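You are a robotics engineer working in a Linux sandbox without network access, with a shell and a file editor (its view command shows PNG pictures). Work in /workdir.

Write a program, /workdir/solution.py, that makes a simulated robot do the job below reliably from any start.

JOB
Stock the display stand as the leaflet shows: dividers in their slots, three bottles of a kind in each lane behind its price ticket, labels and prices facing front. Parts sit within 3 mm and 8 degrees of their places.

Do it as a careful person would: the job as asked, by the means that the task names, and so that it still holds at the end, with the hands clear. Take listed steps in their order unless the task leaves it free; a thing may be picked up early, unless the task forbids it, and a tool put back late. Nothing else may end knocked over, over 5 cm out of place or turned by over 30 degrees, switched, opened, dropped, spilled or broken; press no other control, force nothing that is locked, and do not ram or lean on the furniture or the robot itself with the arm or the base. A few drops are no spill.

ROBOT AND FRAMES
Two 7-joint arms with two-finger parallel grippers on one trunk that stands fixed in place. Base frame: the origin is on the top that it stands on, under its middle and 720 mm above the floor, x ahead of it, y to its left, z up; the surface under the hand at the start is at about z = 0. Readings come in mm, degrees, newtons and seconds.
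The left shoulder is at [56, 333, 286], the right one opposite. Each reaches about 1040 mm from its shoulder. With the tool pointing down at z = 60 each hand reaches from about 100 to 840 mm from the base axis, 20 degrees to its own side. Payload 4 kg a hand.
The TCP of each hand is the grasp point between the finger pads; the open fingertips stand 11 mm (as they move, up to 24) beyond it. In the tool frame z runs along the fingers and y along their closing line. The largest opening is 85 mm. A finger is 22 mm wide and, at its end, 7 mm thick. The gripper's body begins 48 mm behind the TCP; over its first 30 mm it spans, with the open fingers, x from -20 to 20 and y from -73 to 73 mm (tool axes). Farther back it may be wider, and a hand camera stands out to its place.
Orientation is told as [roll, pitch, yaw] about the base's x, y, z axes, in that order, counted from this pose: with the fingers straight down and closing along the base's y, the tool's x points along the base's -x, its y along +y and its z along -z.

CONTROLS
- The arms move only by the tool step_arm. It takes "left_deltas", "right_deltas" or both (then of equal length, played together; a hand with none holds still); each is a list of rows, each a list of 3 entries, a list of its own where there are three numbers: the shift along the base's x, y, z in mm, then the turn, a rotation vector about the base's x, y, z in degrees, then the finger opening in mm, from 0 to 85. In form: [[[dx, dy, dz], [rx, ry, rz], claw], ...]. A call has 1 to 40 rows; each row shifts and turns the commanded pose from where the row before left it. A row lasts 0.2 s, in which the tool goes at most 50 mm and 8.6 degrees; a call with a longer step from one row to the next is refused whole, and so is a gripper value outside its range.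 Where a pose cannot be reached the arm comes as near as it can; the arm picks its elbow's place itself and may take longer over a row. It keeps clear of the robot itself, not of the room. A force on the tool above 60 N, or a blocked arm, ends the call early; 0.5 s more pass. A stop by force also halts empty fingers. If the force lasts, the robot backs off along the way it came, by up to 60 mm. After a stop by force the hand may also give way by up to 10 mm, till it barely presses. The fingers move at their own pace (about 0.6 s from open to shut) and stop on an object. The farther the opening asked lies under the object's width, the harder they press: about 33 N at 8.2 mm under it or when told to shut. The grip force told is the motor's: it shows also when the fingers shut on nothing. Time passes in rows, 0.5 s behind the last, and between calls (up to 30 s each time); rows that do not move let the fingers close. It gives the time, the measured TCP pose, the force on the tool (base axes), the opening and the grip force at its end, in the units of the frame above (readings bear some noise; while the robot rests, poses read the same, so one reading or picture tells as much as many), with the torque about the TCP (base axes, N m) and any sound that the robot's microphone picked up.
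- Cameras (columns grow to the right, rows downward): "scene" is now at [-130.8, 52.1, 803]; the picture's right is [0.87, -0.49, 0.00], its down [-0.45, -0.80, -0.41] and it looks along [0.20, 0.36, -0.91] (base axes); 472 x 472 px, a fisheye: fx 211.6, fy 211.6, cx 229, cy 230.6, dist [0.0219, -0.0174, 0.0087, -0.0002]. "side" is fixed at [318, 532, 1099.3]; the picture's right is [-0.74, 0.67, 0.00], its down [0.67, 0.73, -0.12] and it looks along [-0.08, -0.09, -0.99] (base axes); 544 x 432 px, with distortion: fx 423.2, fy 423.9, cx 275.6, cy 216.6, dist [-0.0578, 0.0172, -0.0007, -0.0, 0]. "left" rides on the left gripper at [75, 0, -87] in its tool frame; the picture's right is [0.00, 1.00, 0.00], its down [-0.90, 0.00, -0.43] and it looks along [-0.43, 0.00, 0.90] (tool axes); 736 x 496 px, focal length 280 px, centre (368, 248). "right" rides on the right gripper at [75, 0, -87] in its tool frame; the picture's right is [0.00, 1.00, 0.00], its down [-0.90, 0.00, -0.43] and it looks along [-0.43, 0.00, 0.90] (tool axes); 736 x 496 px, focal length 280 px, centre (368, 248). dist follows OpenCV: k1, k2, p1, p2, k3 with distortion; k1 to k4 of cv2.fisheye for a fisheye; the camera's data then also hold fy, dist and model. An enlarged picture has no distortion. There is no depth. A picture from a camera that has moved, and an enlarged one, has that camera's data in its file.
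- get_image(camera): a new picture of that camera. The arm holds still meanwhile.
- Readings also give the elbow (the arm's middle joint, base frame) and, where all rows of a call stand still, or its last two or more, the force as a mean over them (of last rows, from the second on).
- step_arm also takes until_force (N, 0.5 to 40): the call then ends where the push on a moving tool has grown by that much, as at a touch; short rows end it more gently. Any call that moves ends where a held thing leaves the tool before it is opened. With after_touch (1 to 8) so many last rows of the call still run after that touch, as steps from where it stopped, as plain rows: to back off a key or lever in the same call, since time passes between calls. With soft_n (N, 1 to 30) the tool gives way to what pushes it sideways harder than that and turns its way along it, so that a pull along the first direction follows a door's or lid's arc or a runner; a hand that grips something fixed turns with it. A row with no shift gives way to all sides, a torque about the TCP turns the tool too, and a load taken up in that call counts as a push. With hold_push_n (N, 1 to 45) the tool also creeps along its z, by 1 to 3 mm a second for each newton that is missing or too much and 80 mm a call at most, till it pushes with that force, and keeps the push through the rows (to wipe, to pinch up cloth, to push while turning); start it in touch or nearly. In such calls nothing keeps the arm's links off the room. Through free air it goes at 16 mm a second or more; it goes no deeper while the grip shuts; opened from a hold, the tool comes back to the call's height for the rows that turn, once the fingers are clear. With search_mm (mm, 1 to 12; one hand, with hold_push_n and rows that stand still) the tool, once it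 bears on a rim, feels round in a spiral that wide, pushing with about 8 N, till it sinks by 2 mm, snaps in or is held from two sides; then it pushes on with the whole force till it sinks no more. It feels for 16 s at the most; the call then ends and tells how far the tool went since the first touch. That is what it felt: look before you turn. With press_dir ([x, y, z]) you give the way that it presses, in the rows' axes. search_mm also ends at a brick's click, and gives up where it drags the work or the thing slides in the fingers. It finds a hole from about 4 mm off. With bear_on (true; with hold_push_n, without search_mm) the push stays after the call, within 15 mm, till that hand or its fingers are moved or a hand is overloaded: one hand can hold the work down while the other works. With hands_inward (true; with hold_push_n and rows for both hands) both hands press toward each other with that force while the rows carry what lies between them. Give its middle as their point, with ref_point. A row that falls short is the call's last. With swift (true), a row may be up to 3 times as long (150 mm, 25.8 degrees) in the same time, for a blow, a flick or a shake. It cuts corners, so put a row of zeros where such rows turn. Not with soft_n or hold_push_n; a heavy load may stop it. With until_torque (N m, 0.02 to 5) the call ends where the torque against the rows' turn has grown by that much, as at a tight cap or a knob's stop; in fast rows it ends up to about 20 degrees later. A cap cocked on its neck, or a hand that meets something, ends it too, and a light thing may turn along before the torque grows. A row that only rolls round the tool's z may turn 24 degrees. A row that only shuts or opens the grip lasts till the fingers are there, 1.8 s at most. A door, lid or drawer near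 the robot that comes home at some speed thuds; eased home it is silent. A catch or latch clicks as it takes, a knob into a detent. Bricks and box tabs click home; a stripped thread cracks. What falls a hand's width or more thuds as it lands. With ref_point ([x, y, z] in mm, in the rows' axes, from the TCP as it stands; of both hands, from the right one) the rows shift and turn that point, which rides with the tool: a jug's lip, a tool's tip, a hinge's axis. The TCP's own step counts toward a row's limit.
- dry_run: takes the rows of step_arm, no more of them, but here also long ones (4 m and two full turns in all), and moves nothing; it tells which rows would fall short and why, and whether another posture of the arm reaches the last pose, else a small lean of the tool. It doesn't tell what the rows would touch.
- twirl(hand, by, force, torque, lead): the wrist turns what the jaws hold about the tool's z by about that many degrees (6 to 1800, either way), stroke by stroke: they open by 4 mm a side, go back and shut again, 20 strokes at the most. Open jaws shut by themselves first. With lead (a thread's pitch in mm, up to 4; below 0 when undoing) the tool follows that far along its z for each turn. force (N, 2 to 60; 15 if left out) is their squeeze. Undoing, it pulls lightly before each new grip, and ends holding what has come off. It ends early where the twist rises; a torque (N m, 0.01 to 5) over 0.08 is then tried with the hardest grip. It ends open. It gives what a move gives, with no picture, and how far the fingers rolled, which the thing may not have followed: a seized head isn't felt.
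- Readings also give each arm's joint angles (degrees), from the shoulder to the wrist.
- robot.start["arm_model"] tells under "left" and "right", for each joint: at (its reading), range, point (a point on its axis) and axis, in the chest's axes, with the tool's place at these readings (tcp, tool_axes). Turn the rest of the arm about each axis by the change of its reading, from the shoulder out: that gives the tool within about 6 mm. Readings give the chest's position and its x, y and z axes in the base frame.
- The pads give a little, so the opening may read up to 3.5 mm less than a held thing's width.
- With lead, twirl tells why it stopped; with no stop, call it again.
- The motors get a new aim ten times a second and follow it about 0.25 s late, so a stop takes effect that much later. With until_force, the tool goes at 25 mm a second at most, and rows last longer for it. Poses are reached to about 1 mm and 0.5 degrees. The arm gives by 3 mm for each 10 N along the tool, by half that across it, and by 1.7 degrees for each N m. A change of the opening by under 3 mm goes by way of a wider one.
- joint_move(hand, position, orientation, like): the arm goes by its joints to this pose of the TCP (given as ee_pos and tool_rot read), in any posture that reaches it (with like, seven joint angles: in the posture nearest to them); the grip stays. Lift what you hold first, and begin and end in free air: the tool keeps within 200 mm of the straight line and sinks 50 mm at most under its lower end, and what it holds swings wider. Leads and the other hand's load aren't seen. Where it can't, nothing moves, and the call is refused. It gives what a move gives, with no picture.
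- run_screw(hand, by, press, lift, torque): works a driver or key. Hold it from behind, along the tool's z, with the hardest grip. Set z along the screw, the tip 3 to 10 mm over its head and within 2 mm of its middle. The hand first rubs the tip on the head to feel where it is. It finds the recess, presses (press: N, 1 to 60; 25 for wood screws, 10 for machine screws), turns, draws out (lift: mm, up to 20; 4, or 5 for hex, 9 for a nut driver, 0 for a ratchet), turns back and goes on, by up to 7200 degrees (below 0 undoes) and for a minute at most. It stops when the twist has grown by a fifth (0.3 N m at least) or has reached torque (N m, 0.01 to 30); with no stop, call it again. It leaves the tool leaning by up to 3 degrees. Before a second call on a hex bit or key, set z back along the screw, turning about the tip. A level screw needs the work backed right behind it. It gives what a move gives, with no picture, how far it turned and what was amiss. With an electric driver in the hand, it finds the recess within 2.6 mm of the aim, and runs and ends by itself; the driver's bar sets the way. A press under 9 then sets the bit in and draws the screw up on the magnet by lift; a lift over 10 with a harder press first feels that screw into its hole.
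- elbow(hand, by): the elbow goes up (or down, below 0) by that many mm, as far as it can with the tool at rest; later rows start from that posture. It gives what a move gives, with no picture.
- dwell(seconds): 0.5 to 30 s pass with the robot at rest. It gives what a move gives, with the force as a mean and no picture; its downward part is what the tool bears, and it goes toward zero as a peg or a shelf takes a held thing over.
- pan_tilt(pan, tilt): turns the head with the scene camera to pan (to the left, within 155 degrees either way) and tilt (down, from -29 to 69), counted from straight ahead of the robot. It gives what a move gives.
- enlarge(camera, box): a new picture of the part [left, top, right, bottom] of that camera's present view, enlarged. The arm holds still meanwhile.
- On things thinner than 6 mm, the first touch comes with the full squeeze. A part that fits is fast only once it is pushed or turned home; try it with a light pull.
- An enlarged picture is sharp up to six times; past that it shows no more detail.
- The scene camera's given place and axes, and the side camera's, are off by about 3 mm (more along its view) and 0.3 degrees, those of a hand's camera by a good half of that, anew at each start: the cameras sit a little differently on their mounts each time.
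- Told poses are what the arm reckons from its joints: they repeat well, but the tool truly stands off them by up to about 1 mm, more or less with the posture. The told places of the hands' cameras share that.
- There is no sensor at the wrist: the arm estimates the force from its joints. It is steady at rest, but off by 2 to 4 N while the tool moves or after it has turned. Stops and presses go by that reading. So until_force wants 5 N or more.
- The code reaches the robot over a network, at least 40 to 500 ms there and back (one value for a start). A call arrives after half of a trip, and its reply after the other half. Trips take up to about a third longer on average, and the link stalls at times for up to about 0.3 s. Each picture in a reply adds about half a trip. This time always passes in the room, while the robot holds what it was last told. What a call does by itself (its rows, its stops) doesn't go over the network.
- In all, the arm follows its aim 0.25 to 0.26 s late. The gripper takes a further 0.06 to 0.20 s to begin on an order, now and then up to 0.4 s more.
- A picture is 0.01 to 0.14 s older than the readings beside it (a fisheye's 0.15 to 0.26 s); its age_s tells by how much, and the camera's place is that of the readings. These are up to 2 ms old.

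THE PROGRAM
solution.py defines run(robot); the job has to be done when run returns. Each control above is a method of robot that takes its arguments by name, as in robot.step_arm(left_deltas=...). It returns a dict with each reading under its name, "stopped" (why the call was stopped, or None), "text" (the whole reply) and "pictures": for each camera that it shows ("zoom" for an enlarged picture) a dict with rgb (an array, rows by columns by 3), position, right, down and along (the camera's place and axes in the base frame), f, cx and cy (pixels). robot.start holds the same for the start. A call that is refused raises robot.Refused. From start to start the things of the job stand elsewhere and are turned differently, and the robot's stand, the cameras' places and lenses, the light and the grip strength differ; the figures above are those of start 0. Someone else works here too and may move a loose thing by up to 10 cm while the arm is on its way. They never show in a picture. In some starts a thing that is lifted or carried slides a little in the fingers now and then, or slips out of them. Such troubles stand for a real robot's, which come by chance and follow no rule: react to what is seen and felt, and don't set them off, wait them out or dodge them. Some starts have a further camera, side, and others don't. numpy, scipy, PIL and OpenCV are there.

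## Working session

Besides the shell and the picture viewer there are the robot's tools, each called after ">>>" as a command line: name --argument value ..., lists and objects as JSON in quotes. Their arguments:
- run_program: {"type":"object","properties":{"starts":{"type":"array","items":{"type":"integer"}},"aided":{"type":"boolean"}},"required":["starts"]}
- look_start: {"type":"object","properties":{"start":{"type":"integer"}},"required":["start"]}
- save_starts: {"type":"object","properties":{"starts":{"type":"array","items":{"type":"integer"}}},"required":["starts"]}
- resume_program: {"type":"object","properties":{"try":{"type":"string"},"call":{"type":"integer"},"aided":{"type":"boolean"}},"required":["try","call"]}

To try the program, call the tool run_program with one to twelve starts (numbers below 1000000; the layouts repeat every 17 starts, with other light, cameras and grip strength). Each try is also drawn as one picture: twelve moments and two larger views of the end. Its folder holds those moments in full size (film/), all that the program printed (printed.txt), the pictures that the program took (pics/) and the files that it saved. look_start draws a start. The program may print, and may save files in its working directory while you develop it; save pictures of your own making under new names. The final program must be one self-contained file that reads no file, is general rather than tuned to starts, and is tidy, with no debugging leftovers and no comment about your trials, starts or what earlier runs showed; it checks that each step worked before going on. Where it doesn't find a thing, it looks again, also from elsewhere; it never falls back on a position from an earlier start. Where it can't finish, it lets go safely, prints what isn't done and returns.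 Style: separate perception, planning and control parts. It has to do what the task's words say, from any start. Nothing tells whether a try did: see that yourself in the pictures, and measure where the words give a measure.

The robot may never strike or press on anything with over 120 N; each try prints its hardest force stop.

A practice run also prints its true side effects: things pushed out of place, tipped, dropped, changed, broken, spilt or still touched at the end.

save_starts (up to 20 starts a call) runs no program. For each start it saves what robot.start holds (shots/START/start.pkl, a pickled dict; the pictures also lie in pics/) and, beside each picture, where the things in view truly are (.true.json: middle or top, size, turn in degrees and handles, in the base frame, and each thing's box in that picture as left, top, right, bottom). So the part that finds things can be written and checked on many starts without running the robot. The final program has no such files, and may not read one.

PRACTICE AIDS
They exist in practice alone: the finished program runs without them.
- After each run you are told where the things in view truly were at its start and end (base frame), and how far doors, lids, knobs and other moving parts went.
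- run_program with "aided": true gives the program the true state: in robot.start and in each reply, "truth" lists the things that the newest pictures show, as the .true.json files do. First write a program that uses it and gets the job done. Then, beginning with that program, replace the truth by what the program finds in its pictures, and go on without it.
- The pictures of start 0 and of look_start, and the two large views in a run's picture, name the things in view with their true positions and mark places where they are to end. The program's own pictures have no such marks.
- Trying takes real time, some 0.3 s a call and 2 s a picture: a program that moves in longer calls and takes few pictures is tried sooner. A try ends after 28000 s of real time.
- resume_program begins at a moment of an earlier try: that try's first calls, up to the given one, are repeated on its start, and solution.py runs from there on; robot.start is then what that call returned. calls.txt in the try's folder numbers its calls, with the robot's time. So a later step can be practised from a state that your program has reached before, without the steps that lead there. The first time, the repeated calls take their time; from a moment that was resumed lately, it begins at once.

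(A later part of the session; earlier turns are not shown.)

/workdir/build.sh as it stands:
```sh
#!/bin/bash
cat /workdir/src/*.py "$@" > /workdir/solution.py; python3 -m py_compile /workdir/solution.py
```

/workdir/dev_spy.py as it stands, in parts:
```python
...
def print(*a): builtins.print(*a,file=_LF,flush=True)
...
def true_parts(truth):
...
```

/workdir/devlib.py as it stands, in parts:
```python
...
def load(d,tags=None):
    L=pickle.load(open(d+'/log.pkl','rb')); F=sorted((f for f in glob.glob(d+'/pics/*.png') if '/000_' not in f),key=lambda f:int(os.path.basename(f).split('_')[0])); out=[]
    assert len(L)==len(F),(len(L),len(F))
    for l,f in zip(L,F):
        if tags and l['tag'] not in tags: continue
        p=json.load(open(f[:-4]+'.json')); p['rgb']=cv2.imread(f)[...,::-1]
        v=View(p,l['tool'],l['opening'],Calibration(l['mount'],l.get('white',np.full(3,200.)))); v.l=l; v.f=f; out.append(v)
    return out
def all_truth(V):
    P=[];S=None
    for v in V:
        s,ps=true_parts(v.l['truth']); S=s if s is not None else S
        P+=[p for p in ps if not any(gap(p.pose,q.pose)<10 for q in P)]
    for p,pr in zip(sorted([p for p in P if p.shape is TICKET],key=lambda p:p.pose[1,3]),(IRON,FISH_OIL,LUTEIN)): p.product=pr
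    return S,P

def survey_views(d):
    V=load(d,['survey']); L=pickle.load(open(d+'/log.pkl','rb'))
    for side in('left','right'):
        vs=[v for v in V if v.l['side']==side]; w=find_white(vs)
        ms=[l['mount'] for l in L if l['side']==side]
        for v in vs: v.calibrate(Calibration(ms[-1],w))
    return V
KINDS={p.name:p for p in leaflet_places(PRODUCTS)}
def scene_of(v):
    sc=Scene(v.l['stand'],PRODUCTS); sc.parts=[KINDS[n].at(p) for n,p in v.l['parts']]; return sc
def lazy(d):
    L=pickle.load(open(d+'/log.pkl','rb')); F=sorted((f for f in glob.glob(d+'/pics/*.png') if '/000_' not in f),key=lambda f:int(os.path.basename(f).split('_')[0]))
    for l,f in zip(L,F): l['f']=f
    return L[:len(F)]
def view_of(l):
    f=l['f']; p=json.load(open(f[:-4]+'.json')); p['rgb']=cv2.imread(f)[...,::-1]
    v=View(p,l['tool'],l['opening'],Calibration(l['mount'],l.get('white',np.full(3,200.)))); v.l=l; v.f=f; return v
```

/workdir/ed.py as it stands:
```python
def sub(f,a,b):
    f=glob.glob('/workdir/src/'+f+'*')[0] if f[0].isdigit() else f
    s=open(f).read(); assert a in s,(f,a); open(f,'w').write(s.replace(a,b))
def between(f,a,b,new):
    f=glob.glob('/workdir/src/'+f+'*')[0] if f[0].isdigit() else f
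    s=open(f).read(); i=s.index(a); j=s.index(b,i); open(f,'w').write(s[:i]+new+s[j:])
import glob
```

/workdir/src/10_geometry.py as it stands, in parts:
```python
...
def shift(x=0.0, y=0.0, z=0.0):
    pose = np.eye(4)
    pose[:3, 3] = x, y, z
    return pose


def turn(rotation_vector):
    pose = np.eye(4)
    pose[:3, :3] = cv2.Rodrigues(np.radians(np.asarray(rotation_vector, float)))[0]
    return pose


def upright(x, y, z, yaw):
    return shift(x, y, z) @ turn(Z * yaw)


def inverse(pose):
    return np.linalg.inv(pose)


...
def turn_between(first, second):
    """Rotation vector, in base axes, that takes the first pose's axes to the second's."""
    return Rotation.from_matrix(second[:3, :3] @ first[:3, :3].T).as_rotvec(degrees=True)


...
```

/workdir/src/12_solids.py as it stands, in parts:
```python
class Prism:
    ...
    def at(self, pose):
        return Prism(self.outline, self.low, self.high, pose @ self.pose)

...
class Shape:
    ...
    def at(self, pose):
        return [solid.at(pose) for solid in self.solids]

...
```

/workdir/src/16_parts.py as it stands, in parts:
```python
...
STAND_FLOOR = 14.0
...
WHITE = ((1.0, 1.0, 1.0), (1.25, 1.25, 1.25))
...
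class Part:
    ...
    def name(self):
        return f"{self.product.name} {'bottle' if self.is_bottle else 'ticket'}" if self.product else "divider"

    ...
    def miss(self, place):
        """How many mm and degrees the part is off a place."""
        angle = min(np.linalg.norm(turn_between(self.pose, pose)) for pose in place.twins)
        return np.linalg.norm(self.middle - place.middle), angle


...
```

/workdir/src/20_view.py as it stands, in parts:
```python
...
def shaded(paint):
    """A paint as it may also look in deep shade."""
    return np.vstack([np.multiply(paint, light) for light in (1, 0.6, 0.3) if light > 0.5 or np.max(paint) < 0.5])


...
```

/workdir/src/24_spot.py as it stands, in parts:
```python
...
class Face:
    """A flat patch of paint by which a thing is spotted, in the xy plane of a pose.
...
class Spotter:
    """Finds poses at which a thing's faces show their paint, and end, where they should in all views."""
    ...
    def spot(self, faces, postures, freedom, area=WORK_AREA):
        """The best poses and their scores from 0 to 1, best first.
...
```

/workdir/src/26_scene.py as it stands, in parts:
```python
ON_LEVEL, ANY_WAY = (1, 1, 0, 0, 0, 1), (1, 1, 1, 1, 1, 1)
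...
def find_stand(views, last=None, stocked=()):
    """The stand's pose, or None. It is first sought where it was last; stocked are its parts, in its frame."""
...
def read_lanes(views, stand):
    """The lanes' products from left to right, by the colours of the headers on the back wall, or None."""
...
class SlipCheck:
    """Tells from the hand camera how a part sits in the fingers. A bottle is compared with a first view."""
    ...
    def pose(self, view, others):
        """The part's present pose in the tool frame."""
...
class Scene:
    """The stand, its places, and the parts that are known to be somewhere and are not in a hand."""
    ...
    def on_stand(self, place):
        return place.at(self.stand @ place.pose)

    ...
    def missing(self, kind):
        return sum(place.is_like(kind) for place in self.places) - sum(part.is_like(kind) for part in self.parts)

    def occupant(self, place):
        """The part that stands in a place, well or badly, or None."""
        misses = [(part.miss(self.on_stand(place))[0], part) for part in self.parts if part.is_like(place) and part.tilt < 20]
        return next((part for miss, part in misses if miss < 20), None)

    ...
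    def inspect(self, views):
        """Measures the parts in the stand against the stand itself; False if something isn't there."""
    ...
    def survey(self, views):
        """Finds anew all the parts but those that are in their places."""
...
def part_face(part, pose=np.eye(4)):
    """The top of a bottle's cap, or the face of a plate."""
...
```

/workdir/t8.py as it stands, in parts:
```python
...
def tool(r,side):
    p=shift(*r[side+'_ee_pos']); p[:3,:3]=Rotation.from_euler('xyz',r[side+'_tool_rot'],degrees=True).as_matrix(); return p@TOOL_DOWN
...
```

```bash
cd /workdir && cat src/50_job.py dev_spy.py devlib.py
```

```text
# ======================================================================================
# The job
# ======================================================================================

class Job:
    """Works through the leaflet. After a setback it puts down what it holds, looks at everything again and goes on."""

    # (bearing toward the arm's own side, distance from its base, spin of the tool)
    STATIONS = ((40, 300, -120), (35, 480, 0), (40, 300, 0), (40, 300, 120),
                (-40, 300, 120), (-40, 300, 0), (-35, 480, 0), (-40, 300, -120))
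    FURTHER_STATIONS = ((-45, 520, -70), (-10, 560, -140), (0, 400, 60), (20, 560, 140), (70, 520, 70), (85, 350, -60))
    ALL_ROUND = ((-120, 16), (0, 16), (120, 16))
    FRONT_AND_SIDES = ((-115, 28), (0, 42), (115, 28))
    STAGE_ENDS = (4, 7, 10, 13, 16)
    MOST_SETBACKS = 10

    def __init__(self, robot):
        self.robot = robot
        self.arms = [Arm(robot, "left"), Arm(robot, "right")]
        self.planner = Planner(self.arms)
        self.hands = Hands(self.planner)
        self.calibrated = set()

    @property
    def scene(self):
        return self.planner.scene

    def run(self):
        for _ in range(self.MOST_SETBACKS):
            if self._try(self.free_hands, self.survey, self.stock):
                break
        self._try(self.free_hands)
        for arm in self.arms:
            self._try(functools.partial(self.hands.park, arm))
        self.report()

    def _try(self, *steps):
        try:
            for step in steps:
                step()
        except (Setback, self.robot.Refused) as trouble:
            print(f"Setback: {trouble}")
            return False
        return True

    def free_hands(self):
        """Puts a held part back, or on the table; at worst it is lowered till it touches, and let go."""
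        for arm in self.arms:
            if arm.load:
                self._try(functools.partial(self.hands.park, self.planner.other(arm)))
                self._try(functools.partial(self.hands.set_down, arm, arm.load.origin))
            if arm.load:
                arm.creep(shift(z=-arm.pose[2, 3]) @ arm.pose)
            if arm.claw == 0:
                self.hands._withdraw(arm, arm.opening + 12)

    def survey(self):
        """Finds the stand and all the parts, from further stations too if something is missing."""
        views = {arm: [] for arm in self.arms}
        for stations in (self.STATIONS, self.FURTHER_STATIONS):
            for arm in sorted(self.arms, key=lambda arm: arm is not self.hands.active):
                views[arm] += [self.hands.look_from(arm, arm.reach.station(bearing * arm.outward, radius, Hands.RING_HEIGHT, spin))
                               for bearing, radius, spin in stations]
            lacking = self._read_survey(views)
            if not lacking:
                return
        raise Setback(f"not found: {', '.join(lacking)}")

    def _read_survey(self, views):
        """Brings the scene up to date from each arm's views; returns the names of what isn't found."""
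        for arm in self.arms:
            if arm not in self.calibrated:
                arm.calibration.white = find_white(views[arm])
            for view in views[arm]:
                view.calibrate(arm.calibration)
        every_view = sum(views.values(), [])
        stocked = [place for place in self.scene.places if self.scene.occupant(place)] if self.scene else []
        stand = find_stand(every_view, self.scene and self.scene.stand, stocked)
        if stand is None:
            return ["the stand"]
        if self.scene is None:
            products = read_lanes(every_view, stand)
            if products is None:
                return ["the lanes' headers"]
            self.planner.scene = Scene(stand, products)
        self.scene.move_stand(stand)
        for arm in sorted(set(self.arms) - self.calibrated, key=lambda arm: arm is not self.hands.active):
            self._calibrate(arm, views[arm])
        if stocked:
            self.inspect()
        self.scene.survey(every_view)
        return sorted({place.name for place in self.scene.places if self.scene.missing(place)})

    def _calibrate(self, arm, views):
        mount, disagreement = find_mount(self.hands.look_at_stand(arm, self.ALL_ROUND), self.scene.stand)
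        if disagreement > 2.5:
            raise Setback(f"the {arm.side} camera's views of the stand disagree")
        arm.calibration.mount = mount
        self.calibrated.add(arm)
        for view in views:
            view.calibrate(arm.calibration)

    def inspect(self):
        return self.scene.inspect(self.hands.look_at_stand(self.hands.active, self.FRONT_AND_SIDES))

    def stock(self):
        """Takes the leaflet's steps in order; each is inspected, and put right, before the next."""
        places = self.scene.places
        for first, end in zip((0, *self.STAGE_ENDS), self.STAGE_ENDS):
            for slack in (2.0, 2.3, 2.6, 2.9):
                begun = any(self.scene.occupant(place) for place in places[end:])
                wrong = [place for index, place in enumerate(places[:end])
                         if not self.scene.is_filled(place, slack if index >= first and not begun else 2.9)]
                if not wrong:
                    break
                for place in wrong:
                    self.fill(place)
                if not self.inspect():
                    raise Setback("the stand does not look as it should")

    def fill(self, place):
        for _ in range(4):
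            if self.deliver(self.fetch(place), place):
                return
        raise Setback(f"no {place.name} could be brought to its place")

    def _choose(self, parts, place):
        """The best (arm, part, grasp) that the robot confirms to be in reach."""
        for _ in range(30):
            choice = self.planner.choose(parts, place, self.hands.active)
            if choice is None:
                break
            arm, part, grasp, pose = choice
            self.hands.call(arm, part.pose @ grasp.pose)
            if self.hands.can_take(arm, part, grasp, None if pose is None else self.scene.stand @ pose):
                return arm, part, grasp
        raise Setback(f"no {place.name} is in reach")

    def fetch(self, place):
        """Picks up a part that belongs in a place, or is in its way; returns the arm that holds it."""
        arm, part, grasp = self._choose(self.scene.candidates(place), place)
        for _ in range(3):
            expected = part.at(part.pose)
            views = self.hands.examine(arm, part, part.pose @ grasp.pose)
            if np.linalg.norm(turn_between(part.pose, expected.pose)) < 12:
                break
            arm, part, grasp = self._choose([part], place)
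        self.hands.take(arm, part, grasp, views)
        self.hands.lift(arm)
        return arm

    def deliver(self, arm, place):
        """Sets the held part into its place, and tells whether it did; a bottle may have to be regrasped first."""
        for _ in range(6):
            load = arm.load
            costs, poses = self.planner.placings(arm, load.part, place)
            index = grasps_of(load.part.shape).index(load.grasp)
            if costs[index] < np.inf:
                tool = self.scene.stand @ poses[index] @ inverse(load.pose)
                if arm.can_follow(*self.planner.route(arm, tool, load)):
                    self.hands.insert(arm, poses[index])
                    return True
                self.planner.shun(arm, tool)
            if load.part.is_bottle:
                self.hands.set_down(arm)
                return False
            arm = self.hands.hand_over(arm, place)
        raise Setback(f"the {place.name} cannot be brought to its place")

    def report(self):
        if self.scene is None:
            print("Not done: the stand was not found.")
            return
        left = [place.name for place in self.scene.places if not self.scene.is_filled(place, 3.0)]
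        print(f"Not done: {', '.join(left)}." if left else "The stand is stocked.")


def run(robot):
    Job(robot).run()


import pickle,builtins,time,sys,traceback
_LF=open('log.txt','w')
def print(*a): builtins.print(*a,file=_LF,flush=True)
CALLS=[]; SPY=[]
class Spy:
    def __init__(s,robot): s.r=robot; s.start=robot.start; s.Refused=robot.Refused; s.truth=robot.start.get('truth'); s.n=0; s.t=0; SPY.append(s)
    def __getattr__(s,k):
        def f(**kw):
            try: r=getattr(s.r,k)(**kw)
            except s.Refused as e: print('   ! refused',k,str(e)[:200]); raise
            if s.t>1500: raise SystemError('too long')
            s.n+=1; s.t=r.get('time_s',s.t)
            if r.get('truth') is not None: s.truth=r['truth']
            CALLS.append((k,kw,{a:b for a,b in r.items() if a!='pictures'}))
            if k in('step_arm','joint_move'):
                ex=[l for l in r['text'].split('\n') if l.split(':')[0] not in s.start and 'allow a turn' not in l and 'mean force' not in l]
                if ex or r['stopped']: print('   !',s.n,[e[:130] for e in ex])
            if k=='joint_move': print('   jm',s.n,kw['hand'],r[kw['hand']+'_joint angles'])
            if k=='dry_run' and 'every row is in reach' not in r['text']: print('   dry',s.n,r['text'][:230].replace('\n',' '))
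            return r
        return f
def true_parts(truth):
    out=[];stand=None
    for t in truth:
        pr=next((p for p in PRODUCTS if p.name in t['name']),None)
        T=upright(*t['centre'][:2],t['foot_top_z'][0],t['yaw'])
        if 'stand' in t['name']: stand=T
        elif 'divider' in t['name']: out.append(Part(DIVIDER,None,T@turn(Z*90)))
        elif 'ticket' in t['name']: out.append(Part(TICKET,None,T))
        elif pr: out.append(Part(pr.bottle,pr,T))
    return stand,out
LOG=[]
_look=Arm.look
def look(self,points=None):
    tag='/'.join(f.name for f in traceback.extract_stack()[:-1] if f.name in('survey','_calibrate','inspect','examine','take','insert','_check_load','set_down','hand_over'))
    sc=JOB[0].scene if JOB else None
    P=lambda p:(p.name,p.pose.copy())
    v=_look(self,points); LOG.append(dict(tag=tag,n=self.robot.n,side=self.side,tool=v.tool,opening=v.opening,mount=self.calibration.mount,white=self.calibration.white,truth=self.robot.truth,
        stand=sc and sc.stand,parts=sc and [P(p) for p in sc.parts],load=self.load and (self.load.part.name,self.load.pose))); return v
Arm.look=look
JOB=[]; FITS=[]
def wrap(owner,name,before=None,after=None):
    g=globals(); f=g[name] if owner is None else getattr(owner,name)
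    def w(*a,**k):
        b=before(*a,**k) if before else None
        r=f(*a,**k)
        if after: after(r,b,*a,**k)
        return r
    if owner is None: g[name]=w
    else: setattr(owner,name,w)
def terr(part):
    T=[t for t in SPY[0].truth or [] if part.name.split()[-1] in t['name']]
    if not T: return ''
    t=min(T,key=lambda t:np.linalg.norm(t['centre']-part.middle))
    return 'terr %s yaw %.0f tilt %.0f/%.0f'%((part.middle-t['centre']).round(1),wrapped(heading(part.pose[:3,0])-t['yaw'],90 if part.shape is DIVIDER else 360),part.tilt,t['tilt'])
def stamp(): return '[%d %.0fs cpu%.0f]'%(SPY[0].n,SPY[0].t,time.process_time())
def gname(g,shape): return 'g%d w%.0f lean%.0f'%(grasps_of(shape).index(g),g.width,angle_between(g.pose[:3,2],-Z))
def sc_state(sc): return ' '.join('%.1f/%.0f'%sc.occupant(p).miss(sc.on_stand(p)) if sc.occupant(p) else '-' for p in sc.places)
def true_state(sc):
    if not SPY[0].truth: return ''
    S,P=true_parts(SPY[0].truth)
    if S is None: return ''
    return ' '.join('%.1f/%.0f'%m if m[0]<20 else '-' for m in (min([q.miss(p.at(S@p.pose)) for q in P if q.shape is p.shape]+[(99,0)]) for p in sc.places))
wrap(EdgeFit,'refine',None,lambda r,b,*a,**k:FITS.append((r.support,r.count,r.numbers)))
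wrap(Job,'run',lambda s:JOB.append(s))
wrap(Job,'fill',lambda s,p:print('==',stamp(),p.name,s.scene.places.index(p)))
wrap(Job,'_read_survey',lambda *a:print('survey',stamp()),lambda r,b,s,v:print('surveyed',stamp(),r,*([] if not s.scene else ['\n      %s %s %s'%(p.name,p.middle.round(),terr(p)) for p in s.scene.parts if p.tilt>3])))
wrap(None,'find_mount',None,lambda r,b,*a:print('mount',moved(r[0],CAMERA)-CAMERA,turn_between(np.eye(4),r[0]),round(r[1],2)))
wrap(Hands,'can_take',None,lambda r,b,s,arm,part,g,goal:print('   can_take',r,arm.side,part.name,part.middle.round(),gname(g,part.shape),'direct' if goal is not None else 'regrasp','twist',arm.twist))
wrap(None,'find_end',None,lambda r,b,*a:print('   end %.1f'%r))
wrap(None,'measure',lambda p,*a:p.middle,lambda r,b,p,v,*a:any(f.name in('examine','take') or f.name=='inspect' and not r for f in traceback.extract_stack()) and print('   measure',r,p.name,len(v),(p.middle-b).round(1),'sup %.2f'%FITS[-1][0],terr(p)))
wrap(None,'read_label',None,lambda r,b,*a:any(f.name in('examine','insert') for f in traceback.extract_stack()) and print('   label %.1f %.2f'%r))
wrap(None,'see_in_hand',None,lambda r,b,p,v,h:print('   in hand',FITS[-1][2].round(1),'sup %.2f'%FITS[-1][0],'w',v.opening,terr(p.at(v.tool@h))))
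wrap(SlipCheck,'pose',None,lambda r,b,s,v,o:s.part.is_bottle and abs(r-s.held).max()>1e-6 and print('   SLID',(r-s.held)[:3,3],turn_between(s.held,r),terr(s.part.at(v.tool@r))))
wrap(Scene,'measure_stand',None,lambda r,b,*a:print('   stand',FITS[-1][2].round(1),'sup %.2f n%.0f'%FITS[-1][:2]))
wrap(Scene,'inspect',None,lambda r,b,s,v:print('INSPECT',stamp(),r,sc_state(s),'\n   true',true_state(s)))
wrap(Hands,'_release',lambda s,arm,pose:print('   release',stamp(),moved(inverse(pose),(arm.pose@arm.load.pose)[:3,3]),CALLS[-1][2].get(arm.side+'_contact_force')))
wrap(Planner,'handover',None,lambda r,b,s,g,p:print('   handover',stamp(),g.side,r and (gname(r[0],g.load.part.shape),r[1][:3,3].round())))
Job.MOST_SETBACKS=3
def run(robot):
    np.set_printoptions(suppress=True,precision=2,linewidth=200)
    try: Job(Spy(robot)).run(); print('END',stamp())
    except Exception: print(traceback.format_exc()); raise
    finally: pickle.dump(LOG,open('log.pkl','wb')); pickle.dump(CALLS,open('calls.pkl','wb'))
import glob,pickle,json,sys,os,time
for _f in sorted(glob.glob('/workdir/src/*.py')): exec(compile(open(_f).read(),_f,'exec'))
def draw(view,items,sc=1,gain=1.0,col=(0,0,255),hand=False):
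    im=np.clip(view.rgb[...,::-1]*gain,0,255).astype(np.uint8)
    im=cv2.resize(im,None,fx=sc,fy=sc,interpolation=cv2.INTER_CUBIC)
    pts=[]
    for shape,pose in items:
        e=shape.edges(moved(inverse(pose),view.eye)); p=moved(pose,e[:,:3]); pts.append(p[view.shows(p)])
    if hand: pts+=[s.edge_points(1)[0] for s in view.hand]
    for p in pts:
        for u in (view.project(p)+.5)*sc-.5:
            if abs(u).max()<5000: cv2.circle(im,tuple(np.round(u*16).astype(int).tolist()),10,col,-1,cv2.LINE_AA,4)
    return im
def sheet(ims,cols,name='v/a.png',sc=1):
    h=max(i.shape[0] for i in ims);w=max(i.shape[1] for i in ims)
    W=np.zeros((h*((len(ims)+cols-1)//cols),w*cols,3),np.uint8)
    for j,i in enumerate(ims): W[(j//cols)*h:(j//cols)*h+i.shape[0],(j%cols)*w:(j%cols)*w+i.shape[1]]=i
    if sc!=1: W=cv2.resize(W,None,fx=sc,fy=sc,interpolation=cv2.INTER_AREA)
    cv2.imwrite('/workdir/'+name,W)
np.set_printoptions(suppress=True,linewidth=200,precision=2)
exec(open('/workdir/dev_spy.py').read().split('def true_parts')[1].split('LOG=[]')[0].join(['def true_parts','']))
def load(d,tags=None):
    L=pickle.load(open(d+'/log.pkl','rb')); F=sorted((f for f in glob.glob(d+'/pics/*.png') if '/000_' not in f),key=lambda f:int(os.path.basename(f).split('_')[0])); out=[]
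    assert len(L)==len(F),(len(L),len(F))
    for l,f in zip(L,F):
        if tags and l['tag'] not in tags: continue
        p=json.load(open(f[:-4]+'.json')); p['rgb']=cv2.imread(f)[...,::-1]
        v=View(p,l['tool'],l['opening'],Calibration(l['mount'],l.get('white',np.full(3,200.)))); v.l=l; v.f=f; out.append(v)
    return out
def all_truth(V):
    P=[];S=None
    for v in V:
        s,ps=true_parts(v.l['truth']); S=s if s is not None else S
        P+=[p for p in ps if not any(gap(p.pose,q.pose)<10 for q in P)]
    for p,pr in zip(sorted([p for p in P if p.shape is TICKET],key=lambda p:p.pose[1,3]),(IRON,FISH_OIL,LUTEIN)): p.product=pr
    return S,P

def survey_views(d):
    V=load(d,['survey']); L=pickle.load(open(d+'/log.pkl','rb'))
    for side in('left','right'):
        vs=[v for v in V if v.l['side']==side]; w=find_white(vs)
        ms=[l['mount'] for l in L if l['side']==side]
        for v in vs: v.calibrate(Calibration(ms[-1],w))
    return V
KINDS={p.name:p for p in leaflet_places(PRODUCTS)}
def scene_of(v):
    sc=Scene(v.l['stand'],PRODUCTS); sc.parts=[KINDS[n].at(p) for n,p in v.l['parts']]; return sc
def lazy(d):
    L=pickle.load(open(d+'/log.pkl','rb')); F=sorted((f for f in glob.glob(d+'/pics/*.png') if '/000_' not in f),key=lambda f:int(os.path.basename(f).split('_')[0]))
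    for l,f in zip(L,F): l['f']=f
    return L[:len(F)]
def view_of(l):
    f=l['f']; p=json.load(open(f[:-4]+'.json')); p['rgb']=cv2.imread(f)[...,::-1]
    v=View(p,l['tool'],l['opening'],Calibration(l['mount'],l.get('white',np.full(3,200.)))); v.l=l; v.f=f; return v
```

```bash
cd /workdir && cat > e1.py <<'EOF'
exec(open('ed.py').read())
between('26','''        bare = [Face(WHITE, upright(0, 0, STAND_FLOOR, 90)''','''            pose, score = spotter.spot(faces, [np.eye(4)], ON_LEVEL)[0]''','''        looks = [[Face(WHITE, upright(0, 0, STAND_FLOOR, 90), (170, 232), "band"),
                  Face(WHITE, shift(z=48) @ turn(X * 14), (232, 209), "band")]]
        if stocked:
            wall = Face(shaded(WHITE), shift(0, 100, 44) @ turn(X * 90), (232, 60))
            looks.append([part_face(part, part.pose) for part in [*stocked[-4:][::-1], stocked[0]]] + [wall])
        spotter = Spotter(views)
        for faces in looks:
''')
EOF
python3 e1.py
cat > t16.py <<'EOF'
exec(open('devlib.py').read())
for d in sys.argv[1:]:
    t0=time.time()
    V=survey_views(d); S,P=all_truth(V)
    st=find_stand(V); print(d,len(V),'stand',None if st is None else ((st-S)[:3,3],turn_between(S,st)),time.time()-t0)
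    pr=read_lanes(V,st); print([p.name for p in pr])
    sc=Scene(st,pr); sc.survey(V)
    print('missing',sorted({p.name for p in sc.places if sc.missing(p)}),time.time()-t0)
    print(' '.join('%s %.1f/%.0f'%(p.name[:3],*min([p.miss(q) for q in P if q.shape is p.shape])) for p in sc.parts))
EOF
python3 t16.py runs/010_start0 runs/010_start7 runs/010_start13
```

```text
runs/010_start0 16 stand (array([-2.37, -3.13,  0.  ]), array([0.  , 0.  , 0.25])) 3.361032247543335
['iron', 'lutein', 'fish oil']
missing ['fish oil bottle'] 27.817910194396973
iro 3.6/8 fis 3.7/10 iro 4.9/13 lut 1.8/2 iro 4.4/1 lut 163.8/67 lut 2.2/133 div 1.8/0 div 1.5/0 div 1.3/0 div 3.9/0 iro 3.6/1 lut 1.0/1 fis 4.8/1
runs/010_start7 16 stand (array([-3.55, -1.35,  0.  ]), array([ 0.  ,  0.  , -0.03])) 2.8030025959014893
['iron', 'lutein', 'fish oil']
missing [] 21.857207775115967
fis 2.0/0 fis 2.9/0 fis 3.0/1 iro 2.9/0 iro 3.8/3 lut 158.2/143 lut 1.6/1 iro 3.0/1 lut 1.8/2 div 2.6/0 div 1.1/0 div 4.7/0 div 8.1/0 iro 1.7/1 lut 2.6/0 fis 3.2/3
runs/010_start13 16 stand (array([-1.37,  2.49,  0.  ]), array([0.  , 0.  , 0.16])) 2.7564635276794434
['iron', 'lutein', 'fish oil']
missing [] 21.54168677330017
fis 1.4/1 fis 1.9/3 iro 1.7/2 iro 1.5/3 iro 1.7/1 lut 136.3/118 lut 1.7/1 fis 1.1/0 lut 1.1/2 div 3.1/0 div 2.6/0 div 1.5/0 div 7.4/1 iro 4.2/0 lut 1.8/1 fis 3.7/1
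```

```bash
cd /workdir && cat > t17.py <<'EOF'
exec(open('devlib.py').read())
for d in sys.argv[1:]:
    L=lazy(d); I=[l for l in L if l['tag'].endswith('inspect')]
    print(d,len(I))
    for k in range(0,len(I)-2,3):
        V=[view_of(l) for l in I[k:k+3]]; sc=scene_of(V[0]); t0=time.time()
        r=sc.inspect(V)
        S,P=true_parts(V[-1].l['truth'])
        print(I[k]['n'],r,' '.join('%.1f/%.0f'%sc.occupant(p).miss(sc.on_stand(p)) if sc.occupant(p) else '-' for p in sc.places[:8]),'| true',
         ' '.join('%.1f/%.0f'%m if m[0]<20 else '-' for m in (min([q.miss(p.at(S@p.pose)) for q in P if q.shape is p.shape]+[(99,0)]) for p in sc.places[:8])),'%.1fs'%(time.time()-t0))
        if k>12: break
EOF
python3 t17.py runs/009_start0 runs/009_start1
```

```text
runs/009_start0 18
169 True 0.0/0 5.8/4 0.0/0 0.0/0 - - - - | true 0.7/0 5.1/0 0.1/0 0.3/0 - - - - 0.6s
263 True 4.7/4 0.0/0 5.7/4 0.0/0 - - - - | true 2.1/1 0.3/0 3.3/0 0.9/0 - - - - 0.6s
359 True 0.0/0 0.0/0 0.0/0 0.0/0 - - - - | true 1.0/0 0.3/0 1.3/0 0.1/0 - - - - 0.5s
450 True 0.0/0 0.0/0 6.0/4 0.0/0 - - - - | true 1.0/0 0.3/0 3.3/0 1.4/0 - - - - 0.5s
663 True 0.0/0 0.0/0 5.8/4 0.0/0 0.0/0 0.0/0 0.0/0 - | true 0.2/0 0.3/0 4.3/0 0.9/0 0.8/1 0.4/0 1.0/0 - 0.8s
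758 True 0.0/0 0.0/0 6.5/4 5.9/3 0.0/0 0.0/0 0.0/0 - | true 1.2/0 1.6/0 2.3/0 2.9/0 0.6/0 0.4/0 1.0/0 - 0.7s
runs/009_start1 9
165 True 0.0/0 0.0/0 0.0/0 0.0/0 - - - - | true 0.3/0 0.1/1 1.1/0 0.3/0 - - - - 0.5s
202 True 0.0/0 0.0/0 0.0/0 0.0/0 - - - - | true 0.7/0 0.1/1 1.1/0 0.3/0 - - - - 0.5s
290 True 0.0/0 0.0/0 0.0/0 0.0/0 0.0/0 0.0/0 0.0/0 - | true 0.7/0 0.1/1 1.1/0 0.3/0 0.7/0 0.7/1 0.7/0 - 0.7s
```

```bash
cd /workdir && cat > t18.py <<'EOF'
exec(open('devlib.py').read())
L=lazy('runs/009_start1')
n=0
for l in L:
    if l['load'] and l['tag'].endswith('_check_load') and 'zoom' in l['f']:
        v=view_of(l); part=KINDS[l['load'][0]]; held=l['load'][1]
        sc=SlipCheck(part,held); r=sc.pose(v,[]); print(l['n'],part.name,(inverse(held)@r)[:3,3]); n+=1
        if n>3: break
L=pickle.load(open('runs/007_start1/log.pkl','rb')); print(len(L),L[0].keys(),collections.Counter(l['tag'] for l in L))
EOF
python3 t18.py; ./build.sh dev_spy.py
```

```text
131 dict_keys(['tag', 'n', 'side', 'tool', 'opening', 'mount', 'truth']) Counter({'pick': 15, 'gripped': 15, 'lifted': 15, 'place0': 15, 'place1': 15, 'done': 15, 'held': 14, 'survey': 12, 'held0': 7, 'calib': 6, '': 2})
```

```bash
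cd /workdir && cat > t18.py <<'EOF'
exec(open('devlib.py').read())
L=lazy('runs/009_start1')
print(collections.Counter(l['tag'] for l in L))
n=0
for l in L:
    if l['load'] and 'insert' in l['tag'] and 'zoom' in l['f']:
        v=view_of(l); part=KINDS[l['load'][0]]; held=l['load'][1]
        sc=SlipCheck(part,held); r=sc.pose(v,[]); print(l['n'],part.name,(inverse(held)@r)[:3,3]); n+=1
        if n>3: break
L=lazy('runs/007_start1')
G=[i for i,l in enumerate(L) if l['tag']=='gripped'][7:10]
for i in G:
    v=view_of(L[i]); S,P=true_parts(v.l['truth']); p=min(P,key=lambda p:np.linalg.norm(p.middle-v.tool[:3,3]+Z*40))
    held=inverse(v.tool)@p.pose; sc=SlipCheck(p,held,v)
    for j in range(i+1,i+5):
        w=view_of(L[j]); t0=time.time(); r=sc.pose(w,[]); print(p.name,L[j]['tag'],(inverse(held)@r)[:3,3],turn_between(held,r),'%.1f'%(time.time()-t0))
EOF
python3 t18.py
```

```text
Counter({'survey': 268, 'insert/_look_at_load': 20, 'insert': 20, 'examine': 10, 'take': 10, 'take/_look_at_load': 10, 'inspect': 9, 'survey/_calibrate': 6, '': 2})
77 divider [2.1  0.02 0.  ]
81 divider [ 0.5  -0.02  0.  ]
102 divider [-1.5  0.   0. ]
106 divider [0.3  0.04 0.  ]
iron bottle lifted [-0.35 11.78  2.62] [ 1.36 -8.44  0.  ] 0.0
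iron bottle place0 [-0.  0.  0.] [0. 0. 0.] 0.0
iron bottle place1 [1.57 8.92 2.37] [ 1.96 -5.6   0.  ] 0.0
iron bottle done [-0.  0.  0.] [0. 0. 0.] 0.1
lutein bottle lifted [0. 0. 0.] [0. 0. 0.] 0.0
lutein bottle place0 [0. 0. 0.] [0. 0. 0.] 0.0
lutein bottle place1 [0. 0. 0.] [0. 0. 0.] 0.0
lutein bottle done [0. 0. 0.] [0. 0. 0.] 0.0
fish oil bottle lifted [ 0.  0. -0.] [0. 0. 0.] 0.0
fish oil bottle place0 [ 0.  0. -0.] [0. 0. 0.] 0.0
fish oil bottle place1 [ 0.  0. -0.] [0. 0. 0.] 0.0
fish oil bottle done [ 0.  0. -0.] [0. 0. 0.] 0.0
```

>>> run_program --starts '[0,1,4,7,9,13]' --aided true

```text
start 0: the program ran to its end; ended at 1316 s after 837 calls; force stops 0; side effects: none; picture: runs/011_start0/film.png
truly, at the start (base frame, mm): display stand middle [293.0, 356.0, 37.0], turned -91.0 degrees; lane divider middle [367.0, 188.0, 30.0], turned -89.0 degrees; lane divider middle [368.0, 152.0, 30.0], turned -89.0 degrees; lane divider middle [369.0, 116.0, 30.0], turned -89.0 degrees; lane divider middle [370.0, 80.0, 30.0], turned -89.0 degrees; price ticket middle [169.0, 0.0, 29.0], turned -73.0 degrees; price ticket middle [118.0, 169.0, 29.0], turned -73.0 degrees; price ticket middle [143.0, 84.0, 29.0], turned -73.0 degrees; sealed lutein bottle middle [232.0, 544.0, 51.0], turned -58.0 degrees; sealed iron bottle middle [109.0, 597.0, 57.0], turned -163.0 degrees; sealed fish oil bottle middle [213.0, 627.0, 47.0], turned -79.0 degrees; sealed fish oil bottle middle [334.0, 527.0, 47.0], turned -126.0 degrees; sealed lutein bottle middle [331.0, 627.0, 51.0], turned -29.0 degrees; sealed iron bottle middle [320.0, 713.0, 57.0], turned -82.0 degrees; sealed iron bottle middle [442.0, 531.0, 57.0], turned -27.0 degrees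; sealed fish oil bottle middle [414.0, 635.0, 47.0], turned -176.0 degrees
truly, at the end (base frame, mm): display stand middle [293.0, 356.0, 37.0], turned -91.0 degrees; lane divider middle [297.0, 322.0, 36.0], turned -91.0 degrees; lane divider middle [299.0, 458.0, 36.0], turned -91.0 degrees; lane divider middle [298.0, 390.0, 36.0], turned -91.0 degrees; lane divider middle [296.0, 254.0, 36.0], turned -91.0 degrees; price ticket middle [198.0, 425.0, 35.0], turned -91.0 degrees; price ticket middle [198.0, 356.0, 35.0], turned -91.0 degrees; price ticket middle [197.0, 290.0, 35.0], turned -91.0 degrees; sealed lutein bottle middle [244.0, 357.0, 65.0], turned -90.0 degrees; sealed iron bottle middle [244.0, 424.0, 71.0], turned -90.0 degrees; sealed fish oil bottle middle [296.0, 289.0, 61.0], turned -88.0 degrees; sealed fish oil bottle middle [238.0, 290.0, 61.0], turned -94.0 degrees; sealed lutein bottle middle [296.0, 356.0, 65.0], turned -89.0 degrees; sealed iron bottle middle [297.0, 425.0, 71.0], turned -90.0 degrees; sealed iron bottle middle [350.0, 422.0, 71.0], turned -92.0 degrees; sealed fish oil bottle middle [353.0, 288.0, 61.0], turned -91.0 degrees

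start 1: the program ran to its end; ended at 1171 s after 618 calls; force stops 0; side effects: none; picture: runs/011_start1/film.png
truly, at the start (base frame, mm): display stand middle [361.0, 45.0, 37.0], turned -91.0 degrees; lane divider middle [390.0, -130.0, 30.0], turned -71.0 degrees; lane divider middle [402.0, -164.0, 30.0], turned -71.0 degrees; lane divider middle [414.0, -198.0, 30.0], turned -71.0 degrees; lane divider middle [426.0, -232.0, 30.0], turned -71.0 degrees; price ticket middle [190.0, -219.0, 29.0], turned -63.0 degrees; price ticket middle [111.0, -62.0, 29.0], turned -63.0 degrees; price ticket middle [151.0, -140.0, 29.0], turned -63.0 degrees; sealed lutein bottle middle [221.0, 279.0, 51.0], turned -33.0 degrees; sealed iron bottle middle [125.0, 204.0, 57.0], turned -162.0 degrees; sealed fish oil bottle middle [200.0, 442.0, 47.0], turned -102.0 degrees; sealed fish oil bottle middle [323.0, 234.0, 47.0], turned -120.0 degrees; sealed lutein bottle middle [317.0, 347.0, 51.0], turned -24.0 degrees; sealed iron bottle middle [326.0, 460.0, 57.0], turned -101.0 degrees; sealed iron bottle middle [422.0, 234.0, 57.0], turned -45.0 degrees; sealed fish oil bottle middle [402.0, 322.0, 47.0], turned -170.0 degrees
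truly, at the end (base frame, mm): display stand middle [361.0, 45.0, 37.0], turned -91.0 degrees; lane divider middle [364.0, -57.0, 36.0], turned 89.0 degrees; lane divider middle [365.0, 11.0, 36.0], turned 89.0 degrees; lane divider middle [366.0, 79.0, 36.0], turned 89.0 degrees; lane divider middle [367.0, 147.0, 36.0], turned 89.0 degrees; price ticket middle [266.0, 114.0, 35.0], turned -91.0 degrees; price ticket middle [265.0, 47.0, 35.0], turned -91.0 degrees; price ticket middle [264.0, -22.0, 35.0], turned -91.0 degrees; sealed lutein bottle middle [417.0, 43.0, 65.0], turned -88.0 degrees; sealed iron bottle middle [420.0, 112.0, 71.0], turned -90.0 degrees; sealed fish oil bottle middle [200.0, 442.0, 47.0], turned -102.0 degrees; sealed fish oil bottle middle [422.0, -19.0, 61.0], turned -96.0 degrees; sealed lutein bottle middle [317.0, 347.0, 51.0], turned -24.0 degrees; sealed iron bottle middle [326.0, 460.0, 57.0], turned -101.0 degrees; sealed iron bottle middle [366.0, 112.0, 71.0], turned -91.0 degrees; sealed fish oil bottle middle [403.0, 308.0, 47.0], turned -168.0 degrees

start 4: the program crashed; ended at 1501 s after 752 calls; force stops 0; side effects: none; picture: runs/011_start4/film.png
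truly, at the start (base frame, mm): display stand middle [304.0, -137.0, 37.0], turned -87.0 degrees; lane divider middle [419.0, -351.0, 30.0], turned -93.0 degrees; lane divider middle [417.0, -387.0, 30.0], turned -93.0 degrees; lane divider middle [415.0, -423.0, 30.0], turned -93.0 degrees; lane divider middle [413.0, -458.0, 30.0], turned -93.0 degrees; price ticket middle [207.0, -485.0, 29.0], turned -76.0 degrees; price ticket middle [165.0, -314.0, 29.0], turned -76.0 degrees; price ticket middle [186.0, -399.0, 29.0], turned -76.0 degrees; sealed lutein bottle middle [237.0, 40.0, 51.0], turned -50.0 degrees; sealed iron bottle middle [237.0, 127.0, 57.0], turned -155.0 degrees; sealed fish oil bottle middle [145.0, 183.0, 47.0], turned -103.0 degrees; sealed fish oil bottle middle [323.0, 40.0, 47.0], turned -125.0 degrees; sealed lutein bottle middle [317.0, 146.0, 51.0], turned -6.0 degrees; sealed iron bottle middle [323.0, 242.0, 57.0], turned -94.0 degrees; sealed iron bottle middle [410.0, 40.0, 57.0], turned -38.0 degrees; sealed fish oil bottle middle [409.0, 127.0, 47.0], turned -170.0 degrees
truly, at the end (base frame, mm): display stand middle [305.0, -137.0, 37.0], turned -87.0 degrees; lane divider middle [313.0, -238.0, 36.0], turned -87.0 degrees; lane divider middle [304.0, -35.0, 36.0], turned -87.0 degrees; lane divider middle [311.0, -170.0, 36.0], turned -87.0 degrees; lane divider middle [307.0, -103.0, 36.0], turned -87.0 degrees; price ticket middle [206.0, -73.0, 35.0], turned -87.0 degrees; price ticket middle [209.0, -141.0, 35.0], turned -87.0 degrees; price ticket middle [212.0, -210.0, 35.0], turned -87.0 degrees; sealed lutein bottle middle [307.0, -135.0, 65.0], turned -87.0 degrees; sealed iron bottle middle [252.0, -72.0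, 71.0], turned -87.0 degrees; sealed fish oil bottle middle [254.0, -209.0, 61.0], turned -86.0 degrees; sealed fish oil bottle middle [312.0, -204.0, 61.0], turned -89.0 degrees; sealed lutein bottle middle [255.0, -138.0, 65.0], turned -87.0 degrees; sealed iron bottle middle [306.0, -67.0, 71.0], turned -87.0 degrees; sealed iron bottle middle [359.0, -65.0, 71.0], turned -87.0 degrees; sealed fish oil bottle middle [368.0, -202.0, 61.0], turned -86.0 degrees
Traceback (most recent call last):
  File "solution.py", line 2173, in run
    try: Job(Spy(robot)).run(); print('END',stamp())
         ~~~~~~~~~~~~~~~~~~~^^
  File "solution.py", line 2137, in w
    r=f(*a,**k)
  File "solution.py", line 1940, in run
    if self._try(self.free_hands, self.survey, self.stock):
       ~~~~~~~~~^^^^^^^^^^^^^^^^^^^^^^^^^^^^^^^^^^^^^^^^^^
  File "solution.py", line 1950, in _try
    step()
    ~~~~^^
  File "solution.py", line 2028, in stock
    if not self.inspect():
           ~~~~~~~~~~~~^^
  File "solution.py", line 2014, in inspect
    return self.scene.inspect(self.hands.look_at_stand(self.hands.active, self.FRONT_AND_SIDES))
                              ~~~~~~~~~~~~~~~~~~~~~~~~^^^^^^^^^^^^^^^^^^^^^^^^^^^^^^^^^^^^^^^^^
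  File "solution.py", line 1766, in look_at_stand
    return [self.look_at(arm, STAND, stand, [towards(heading(-stand[:3, 1]) + azimuth, tilt)], 310,
            ~~~~~~~~~~~~^^^^^^^^^^^^^^^^^^^^^^^^^^^^^^^^^^^^^^^^^^^^^^^^^^^^^^^^^^^^^^^^^^^^^^^^^^^
  File "solution.py", line 1757, in look_at
    return arm.look(moved(pose, shape.corners))
           ~~~~~~~~^^^^^^^^^^^^^^^^^^^^^^^^^^^^
  File "solution.py", line 2129, in look
    v=_look(self,points); LOG.append(dict(tag=tag,n=self.robot.n,side=self.side,tool=v.tool,opening=v.opening,mount=self.calibration.mount,white=self.calibration.white,truth=self.robot.truth,
      ~~~~~^^^^^^^^^^^^^
  File "solution.py", line 1615, in look
    picture = self.robot.enlarge(camera=self.side, box=box)["pictures"]["zoom"]
              ~~~~~~~~~~~~~~~~~~^^^^^^^^^^^^^^^^^^^^^^^^^^^
  File "solution.py", line 2102, in f
    if s.t>1500: raise SystemError('too long')
                 ^^^^^^^^^^^^^^^^^^^^^^^^^^^^^
SystemError: too long

start 7: the program crashed; ended at 1502 s after 790 calls; force stops 0; side effects: lane iron is still touched; picture: runs/011_start7/film.png
truly, at the start (base frame, mm): display stand middle [368.0, 358.0, 37.0], turned -95.0 degrees; lane divider middle [403.0, 133.0, 30.0], turned -109.0 degrees; lane divider middle [392.0, 99.0, 30.0], turned -109.0 degrees; lane divider middle [380.0, 65.0, 30.0], turned -109.0 degrees; lane divider middle [368.0, 31.0, 30.0], turned -109.0 degrees; price ticket middle [150.0, 56.0, 29.0], turned -71.0 degrees; price ticket middle [94.0, 223.0, 29.0], turned -71.0 degrees; price ticket middle [122.0, 139.0, 29.0], turned -71.0 degrees; sealed lutein bottle middle [132.0, 494.0, 51.0], turned -42.0 degrees; sealed iron bottle middle [117.0, 600.0,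 57.0], turned 179.0 degrees; sealed fish oil bottle middle [232.0, 707.0, 47.0], turned -66.0 degrees; sealed fish oil bottle middle [323.0, 540.0, 47.0], turned -125.0 degrees; sealed lutein bottle middle [317.0, 620.0, 51.0], turned 0.0 degrees; sealed iron bottle middle [324.0, 714.0, 57.0], turned -79.0 degrees; sealed iron bottle middle [428.0, 541.0, 57.0], turned -40.0 degrees; sealed fish oil bottle middle [429.0, 634.0, 47.0], turned -172.0 degrees
truly, at the end (base frame, mm): display stand middle [368.0, 358.0, 37.0], turned -95.0 degrees; lane divider middle [363.0, 256.0, 36.0], turned -95.0 degrees; lane divider middle [369.0, 324.0, 36.0], turned -95.0 degrees; lane divider middle [375.0, 391.0, 36.0], turned -95.0 degrees; lane divider middle [381.0, 459.0, 36.0], turned 85.0 degrees; price ticket middle [279.0, 433.0, 35.0], turned -95.0 degrees; price ticket middle [272.0, 363.0, 40.0], turned -94.0 degrees; price ticket middle [267.0, 299.0, 35.0], turned -95.0 degrees; sealed lutein bottle middle [319.0, 362.0, 65.0], turned -94.0 degrees; sealed iron bottle middle [324.0, 430.0, 71.0], turned -95.0 degrees; sealed fish oil bottle middle [366.0, 290.0, 61.0], turned -95.0 degrees; sealed fish oil bottle middle [321.0, 542.0, 47.0], turned -125.0 degrees; sealed lutein bottle middle [370.0, 358.0, 65.0], turned -95.0 degrees; sealed iron bottle middle [377.0, 424.0, 71.0], turned -95.0 degrees; sealed iron bottle middle [431.0, 423.0, 95.0], turned -16.0 degrees; sealed fish oil bottle middle [422.0, 286.0, 61.0], turned -96.0 degrees
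Traceback (most recent call last):
  File "solution.py", line 2173, in run
    try: Job(Spy(robot)).run(); print('END',stamp())
         ~~~~~~~~~~~~~~~~~~~^^
  File "solution.py", line 2137, in w
    r=f(*a,**k)
  File "solution.py", line 1940, in run
    if self._try(self.free_hands, self.survey, self.stock):
       ~~~~~~~~~^^^^^^^^^^^^^^^^^^^^^^^^^^^^^^^^^^^^^^^^^^
  File "solution.py", line 1950, in _try
    step()
    ~~~~^^
  File "solution.py", line 2027, in stock
    self.fill(place)
    ~~~~~~~~~^^^^^^^
  File "solution.py", line 2137, in w
    r=f(*a,**k)
  File "solution.py", line 2033, in fill
    if self.deliver(self.fetch(place), place):
       ~~~~~~~~~~~~^^^^^^^^^^^^^^^^^^^^^^^^^^
  File "solution.py", line 2070, in deliver
    if arm.can_follow(*self.planner.route(arm, tool, load)):
       ~~~~~~~~~~~~~~^^^^^^^^^^^^^^^^^^^^^^^^^^^^^^^^^^^^^^
  File "solution.py", line 1676, in can_follow
    return "every row is in reach" in self.robot.dry_run(**{f"{self.side}_deltas": rows})["text"]
                                      ~~~~~~~~~~~~~~~~~~^^^^^^^^^^^^^^^^^^^^^^^^^^^^^^^^^
  File "solution.py", line 2102, in f
    if s.t>1500: raise SystemError('too long')
                 ^^^^^^^^^^^^^^^^^^^^^^^^^^^^^
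SystemError: too long

start 9: the program ran to its end; ended at 329 s after 154 calls; force stops 0; side effects: none; picture: runs/011_start9/film.png
truly, at the start (base frame, mm): display stand middle [306.0, 13.0, 37.0], turned -90.0 degrees; lane divider middle [399.0, -209.0, 30.0], turned -118.0 degrees; lane divider middle [382.0, -241.0, 30.0], turned -118.0 degrees; lane divider middle [365.0, -273.0, 30.0], turned -118.0 degrees; lane divider middle [349.0, -305.0, 30.0], turned -118.0 degrees; price ticket middle [205.0, -345.0, 29.0], turned -85.0 degrees; price ticket middle [190.0, -170.0, 29.0], turned -85.0 degrees; price ticket middle [197.0, -258.0, 29.0], turned -85.0 degrees; sealed lutein bottle middle [109.0, 145.0, 51.0], turned -77.0 degrees; sealed iron bottle middle [174.0, 277.0, 57.0], turned -157.0 degrees; sealed fish oil bottle middle [172.0, 392.0, 47.0], turned -76.0 degrees; sealed fish oil bottle middle [273.0, 190.0, 47.0], turned -125.0 degrees; sealed lutein bottle middle [271.0, 285.0, 51.0], turned -8.0 degrees; sealed iron bottle middle [271.0, 362.0, 57.0], turned 93.0 degrees; sealed iron bottle middle [359.0, 190.0, 57.0], turned -35.0 degrees; sealed fish oil bottle middle [359.0, 277.0, 47.0], turned -170.0 degrees
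truly, at the end (base frame, mm): display stand middle [306.0, 13.0, 37.0], turned -90.0 degrees; lane divider middle [399.0, -209.0, 30.0], turned -118.0 degrees; lane divider middle [382.0, -241.0, 30.0], turned -118.0 degrees; lane divider middle [365.0, -273.0, 30.0], turned -118.0 degrees; lane divider middle [349.0, -305.0, 30.0], turned -118.0 degrees; price ticket middle [205.0, -345.0, 29.0], turned -85.0 degrees; price ticket middle [190.0, -170.0, 29.0], turned -85.0 degrees; price ticket middle [197.0, -258.0, 29.0], turned -85.0 degrees; sealed lutein bottle middle [109.0, 145.0, 51.0], turned -77.0 degrees; sealed iron bottle middle [174.0, 277.0, 57.0], turned -157.0 degrees; sealed fish oil bottle middle [172.0, 392.0, 47.0], turned -76.0 degrees; sealed fish oil bottle middle [273.0, 190.0, 47.0], turned -125.0 degrees; sealed lutein bottle middle [271.0, 285.0, 51.0], turned -8.0 degrees; sealed iron bottle middle [271.0, 362.0, 57.0], turned 93.0 degrees; sealed iron bottle middle [359.0, 190.0, 57.0], turned -35.0 degrees; sealed fish oil bottle middle [359.0, 277.0, 47.0], turned -170.0 degrees

start 13: the program ran to its end; ended at 1475 s after 823 calls; force stops 0; side effects: none; picture: runs/011_start13/film.png
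truly, at the start (base frame, mm): display stand middle [276.0, 168.0, 37.0], turned -5.0 degrees; lane divider middle [361.0, -23.0, 30.0], turned -82.0 degrees; lane divider middle [366.0, -58.0, 30.0], turned -82.0 degrees; lane divider middle [371.0, -94.0, 30.0], turned -82.0 degrees; lane divider middle [376.0, -130.0, 30.0], turned -82.0 degrees; price ticket middle [187.0, -193.0, 29.0], turned -62.0 degrees; price ticket middle [103.0, -38.0, 29.0], turned -62.0 degrees; price ticket middle [145.0, -115.0, 29.0], turned -62.0 degrees; sealed lutein bottle middle [247.0, 334.0, 51.0], turned -49.0 degrees; sealed iron bottle middle [230.0, 431.0, 57.0], turned -161.0 degrees; sealed fish oil bottle middle [135.0, 410.0, 47.0], turned -101.0 degrees; sealed fish oil bottle middle [337.0, 346.0, 47.0], turned -106.0 degrees; sealed lutein bottle middle [328.0, 439.0, 51.0], turned 1.0 degrees; sealed iron bottle middle [329.0, 542.0, 57.0], turned -84.0 degrees; sealed iron bottle middle [424.0, 341.0, 57.0], turned -36.0 degrees; sealed fish oil bottle middle [422.0, 430.0, 47.0], turned -175.0 degrees
truly, at the end (base frame, mm): display stand middle [274.0, 170.0, 37.0], turned -6.0 degrees; lane divider middle [173.0, 184.0, 36.0], turned -6.0 degrees; lane divider middle [241.0, 178.0, 36.0], turned -6.0 degrees; lane divider middle [308.0, 171.0, 36.0], turned -6.0 degrees; lane divider middle [376.0, 164.0, 36.0], turned -6.0 degrees; price ticket middle [194.0, 82.0, 39.0], turned -7.0 degrees; price ticket middle [265.0, 74.0, 35.0], turned -7.0 degrees; price ticket middle [333.0, 68.0, 35.0], turned -6.0 degrees; sealed lutein bottle middle [272.0, 174.0, 65.0], turned -5.0 degrees; sealed iron bottle middle [203.0, 127.0, 71.0], turned -10.0 degrees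; sealed fish oil bottle middle [337.0, 110.0, 61.0], turned -9.0 degrees; sealed fish oil bottle middle [340.0, 170.0, 61.0], turned -6.0 degrees; sealed lutein bottle middle [271.0, 121.0, 65.0], turned -7.0 degrees; sealed iron bottle middle [207.0, 181.0, 71.0], turned -6.0 degrees; sealed iron bottle middle [213.0, 235.0, 71.0], turned -7.0 degrees; sealed fish oil bottle middle [350.0, 224.0, 61.0], turned -6.0 degrees
```

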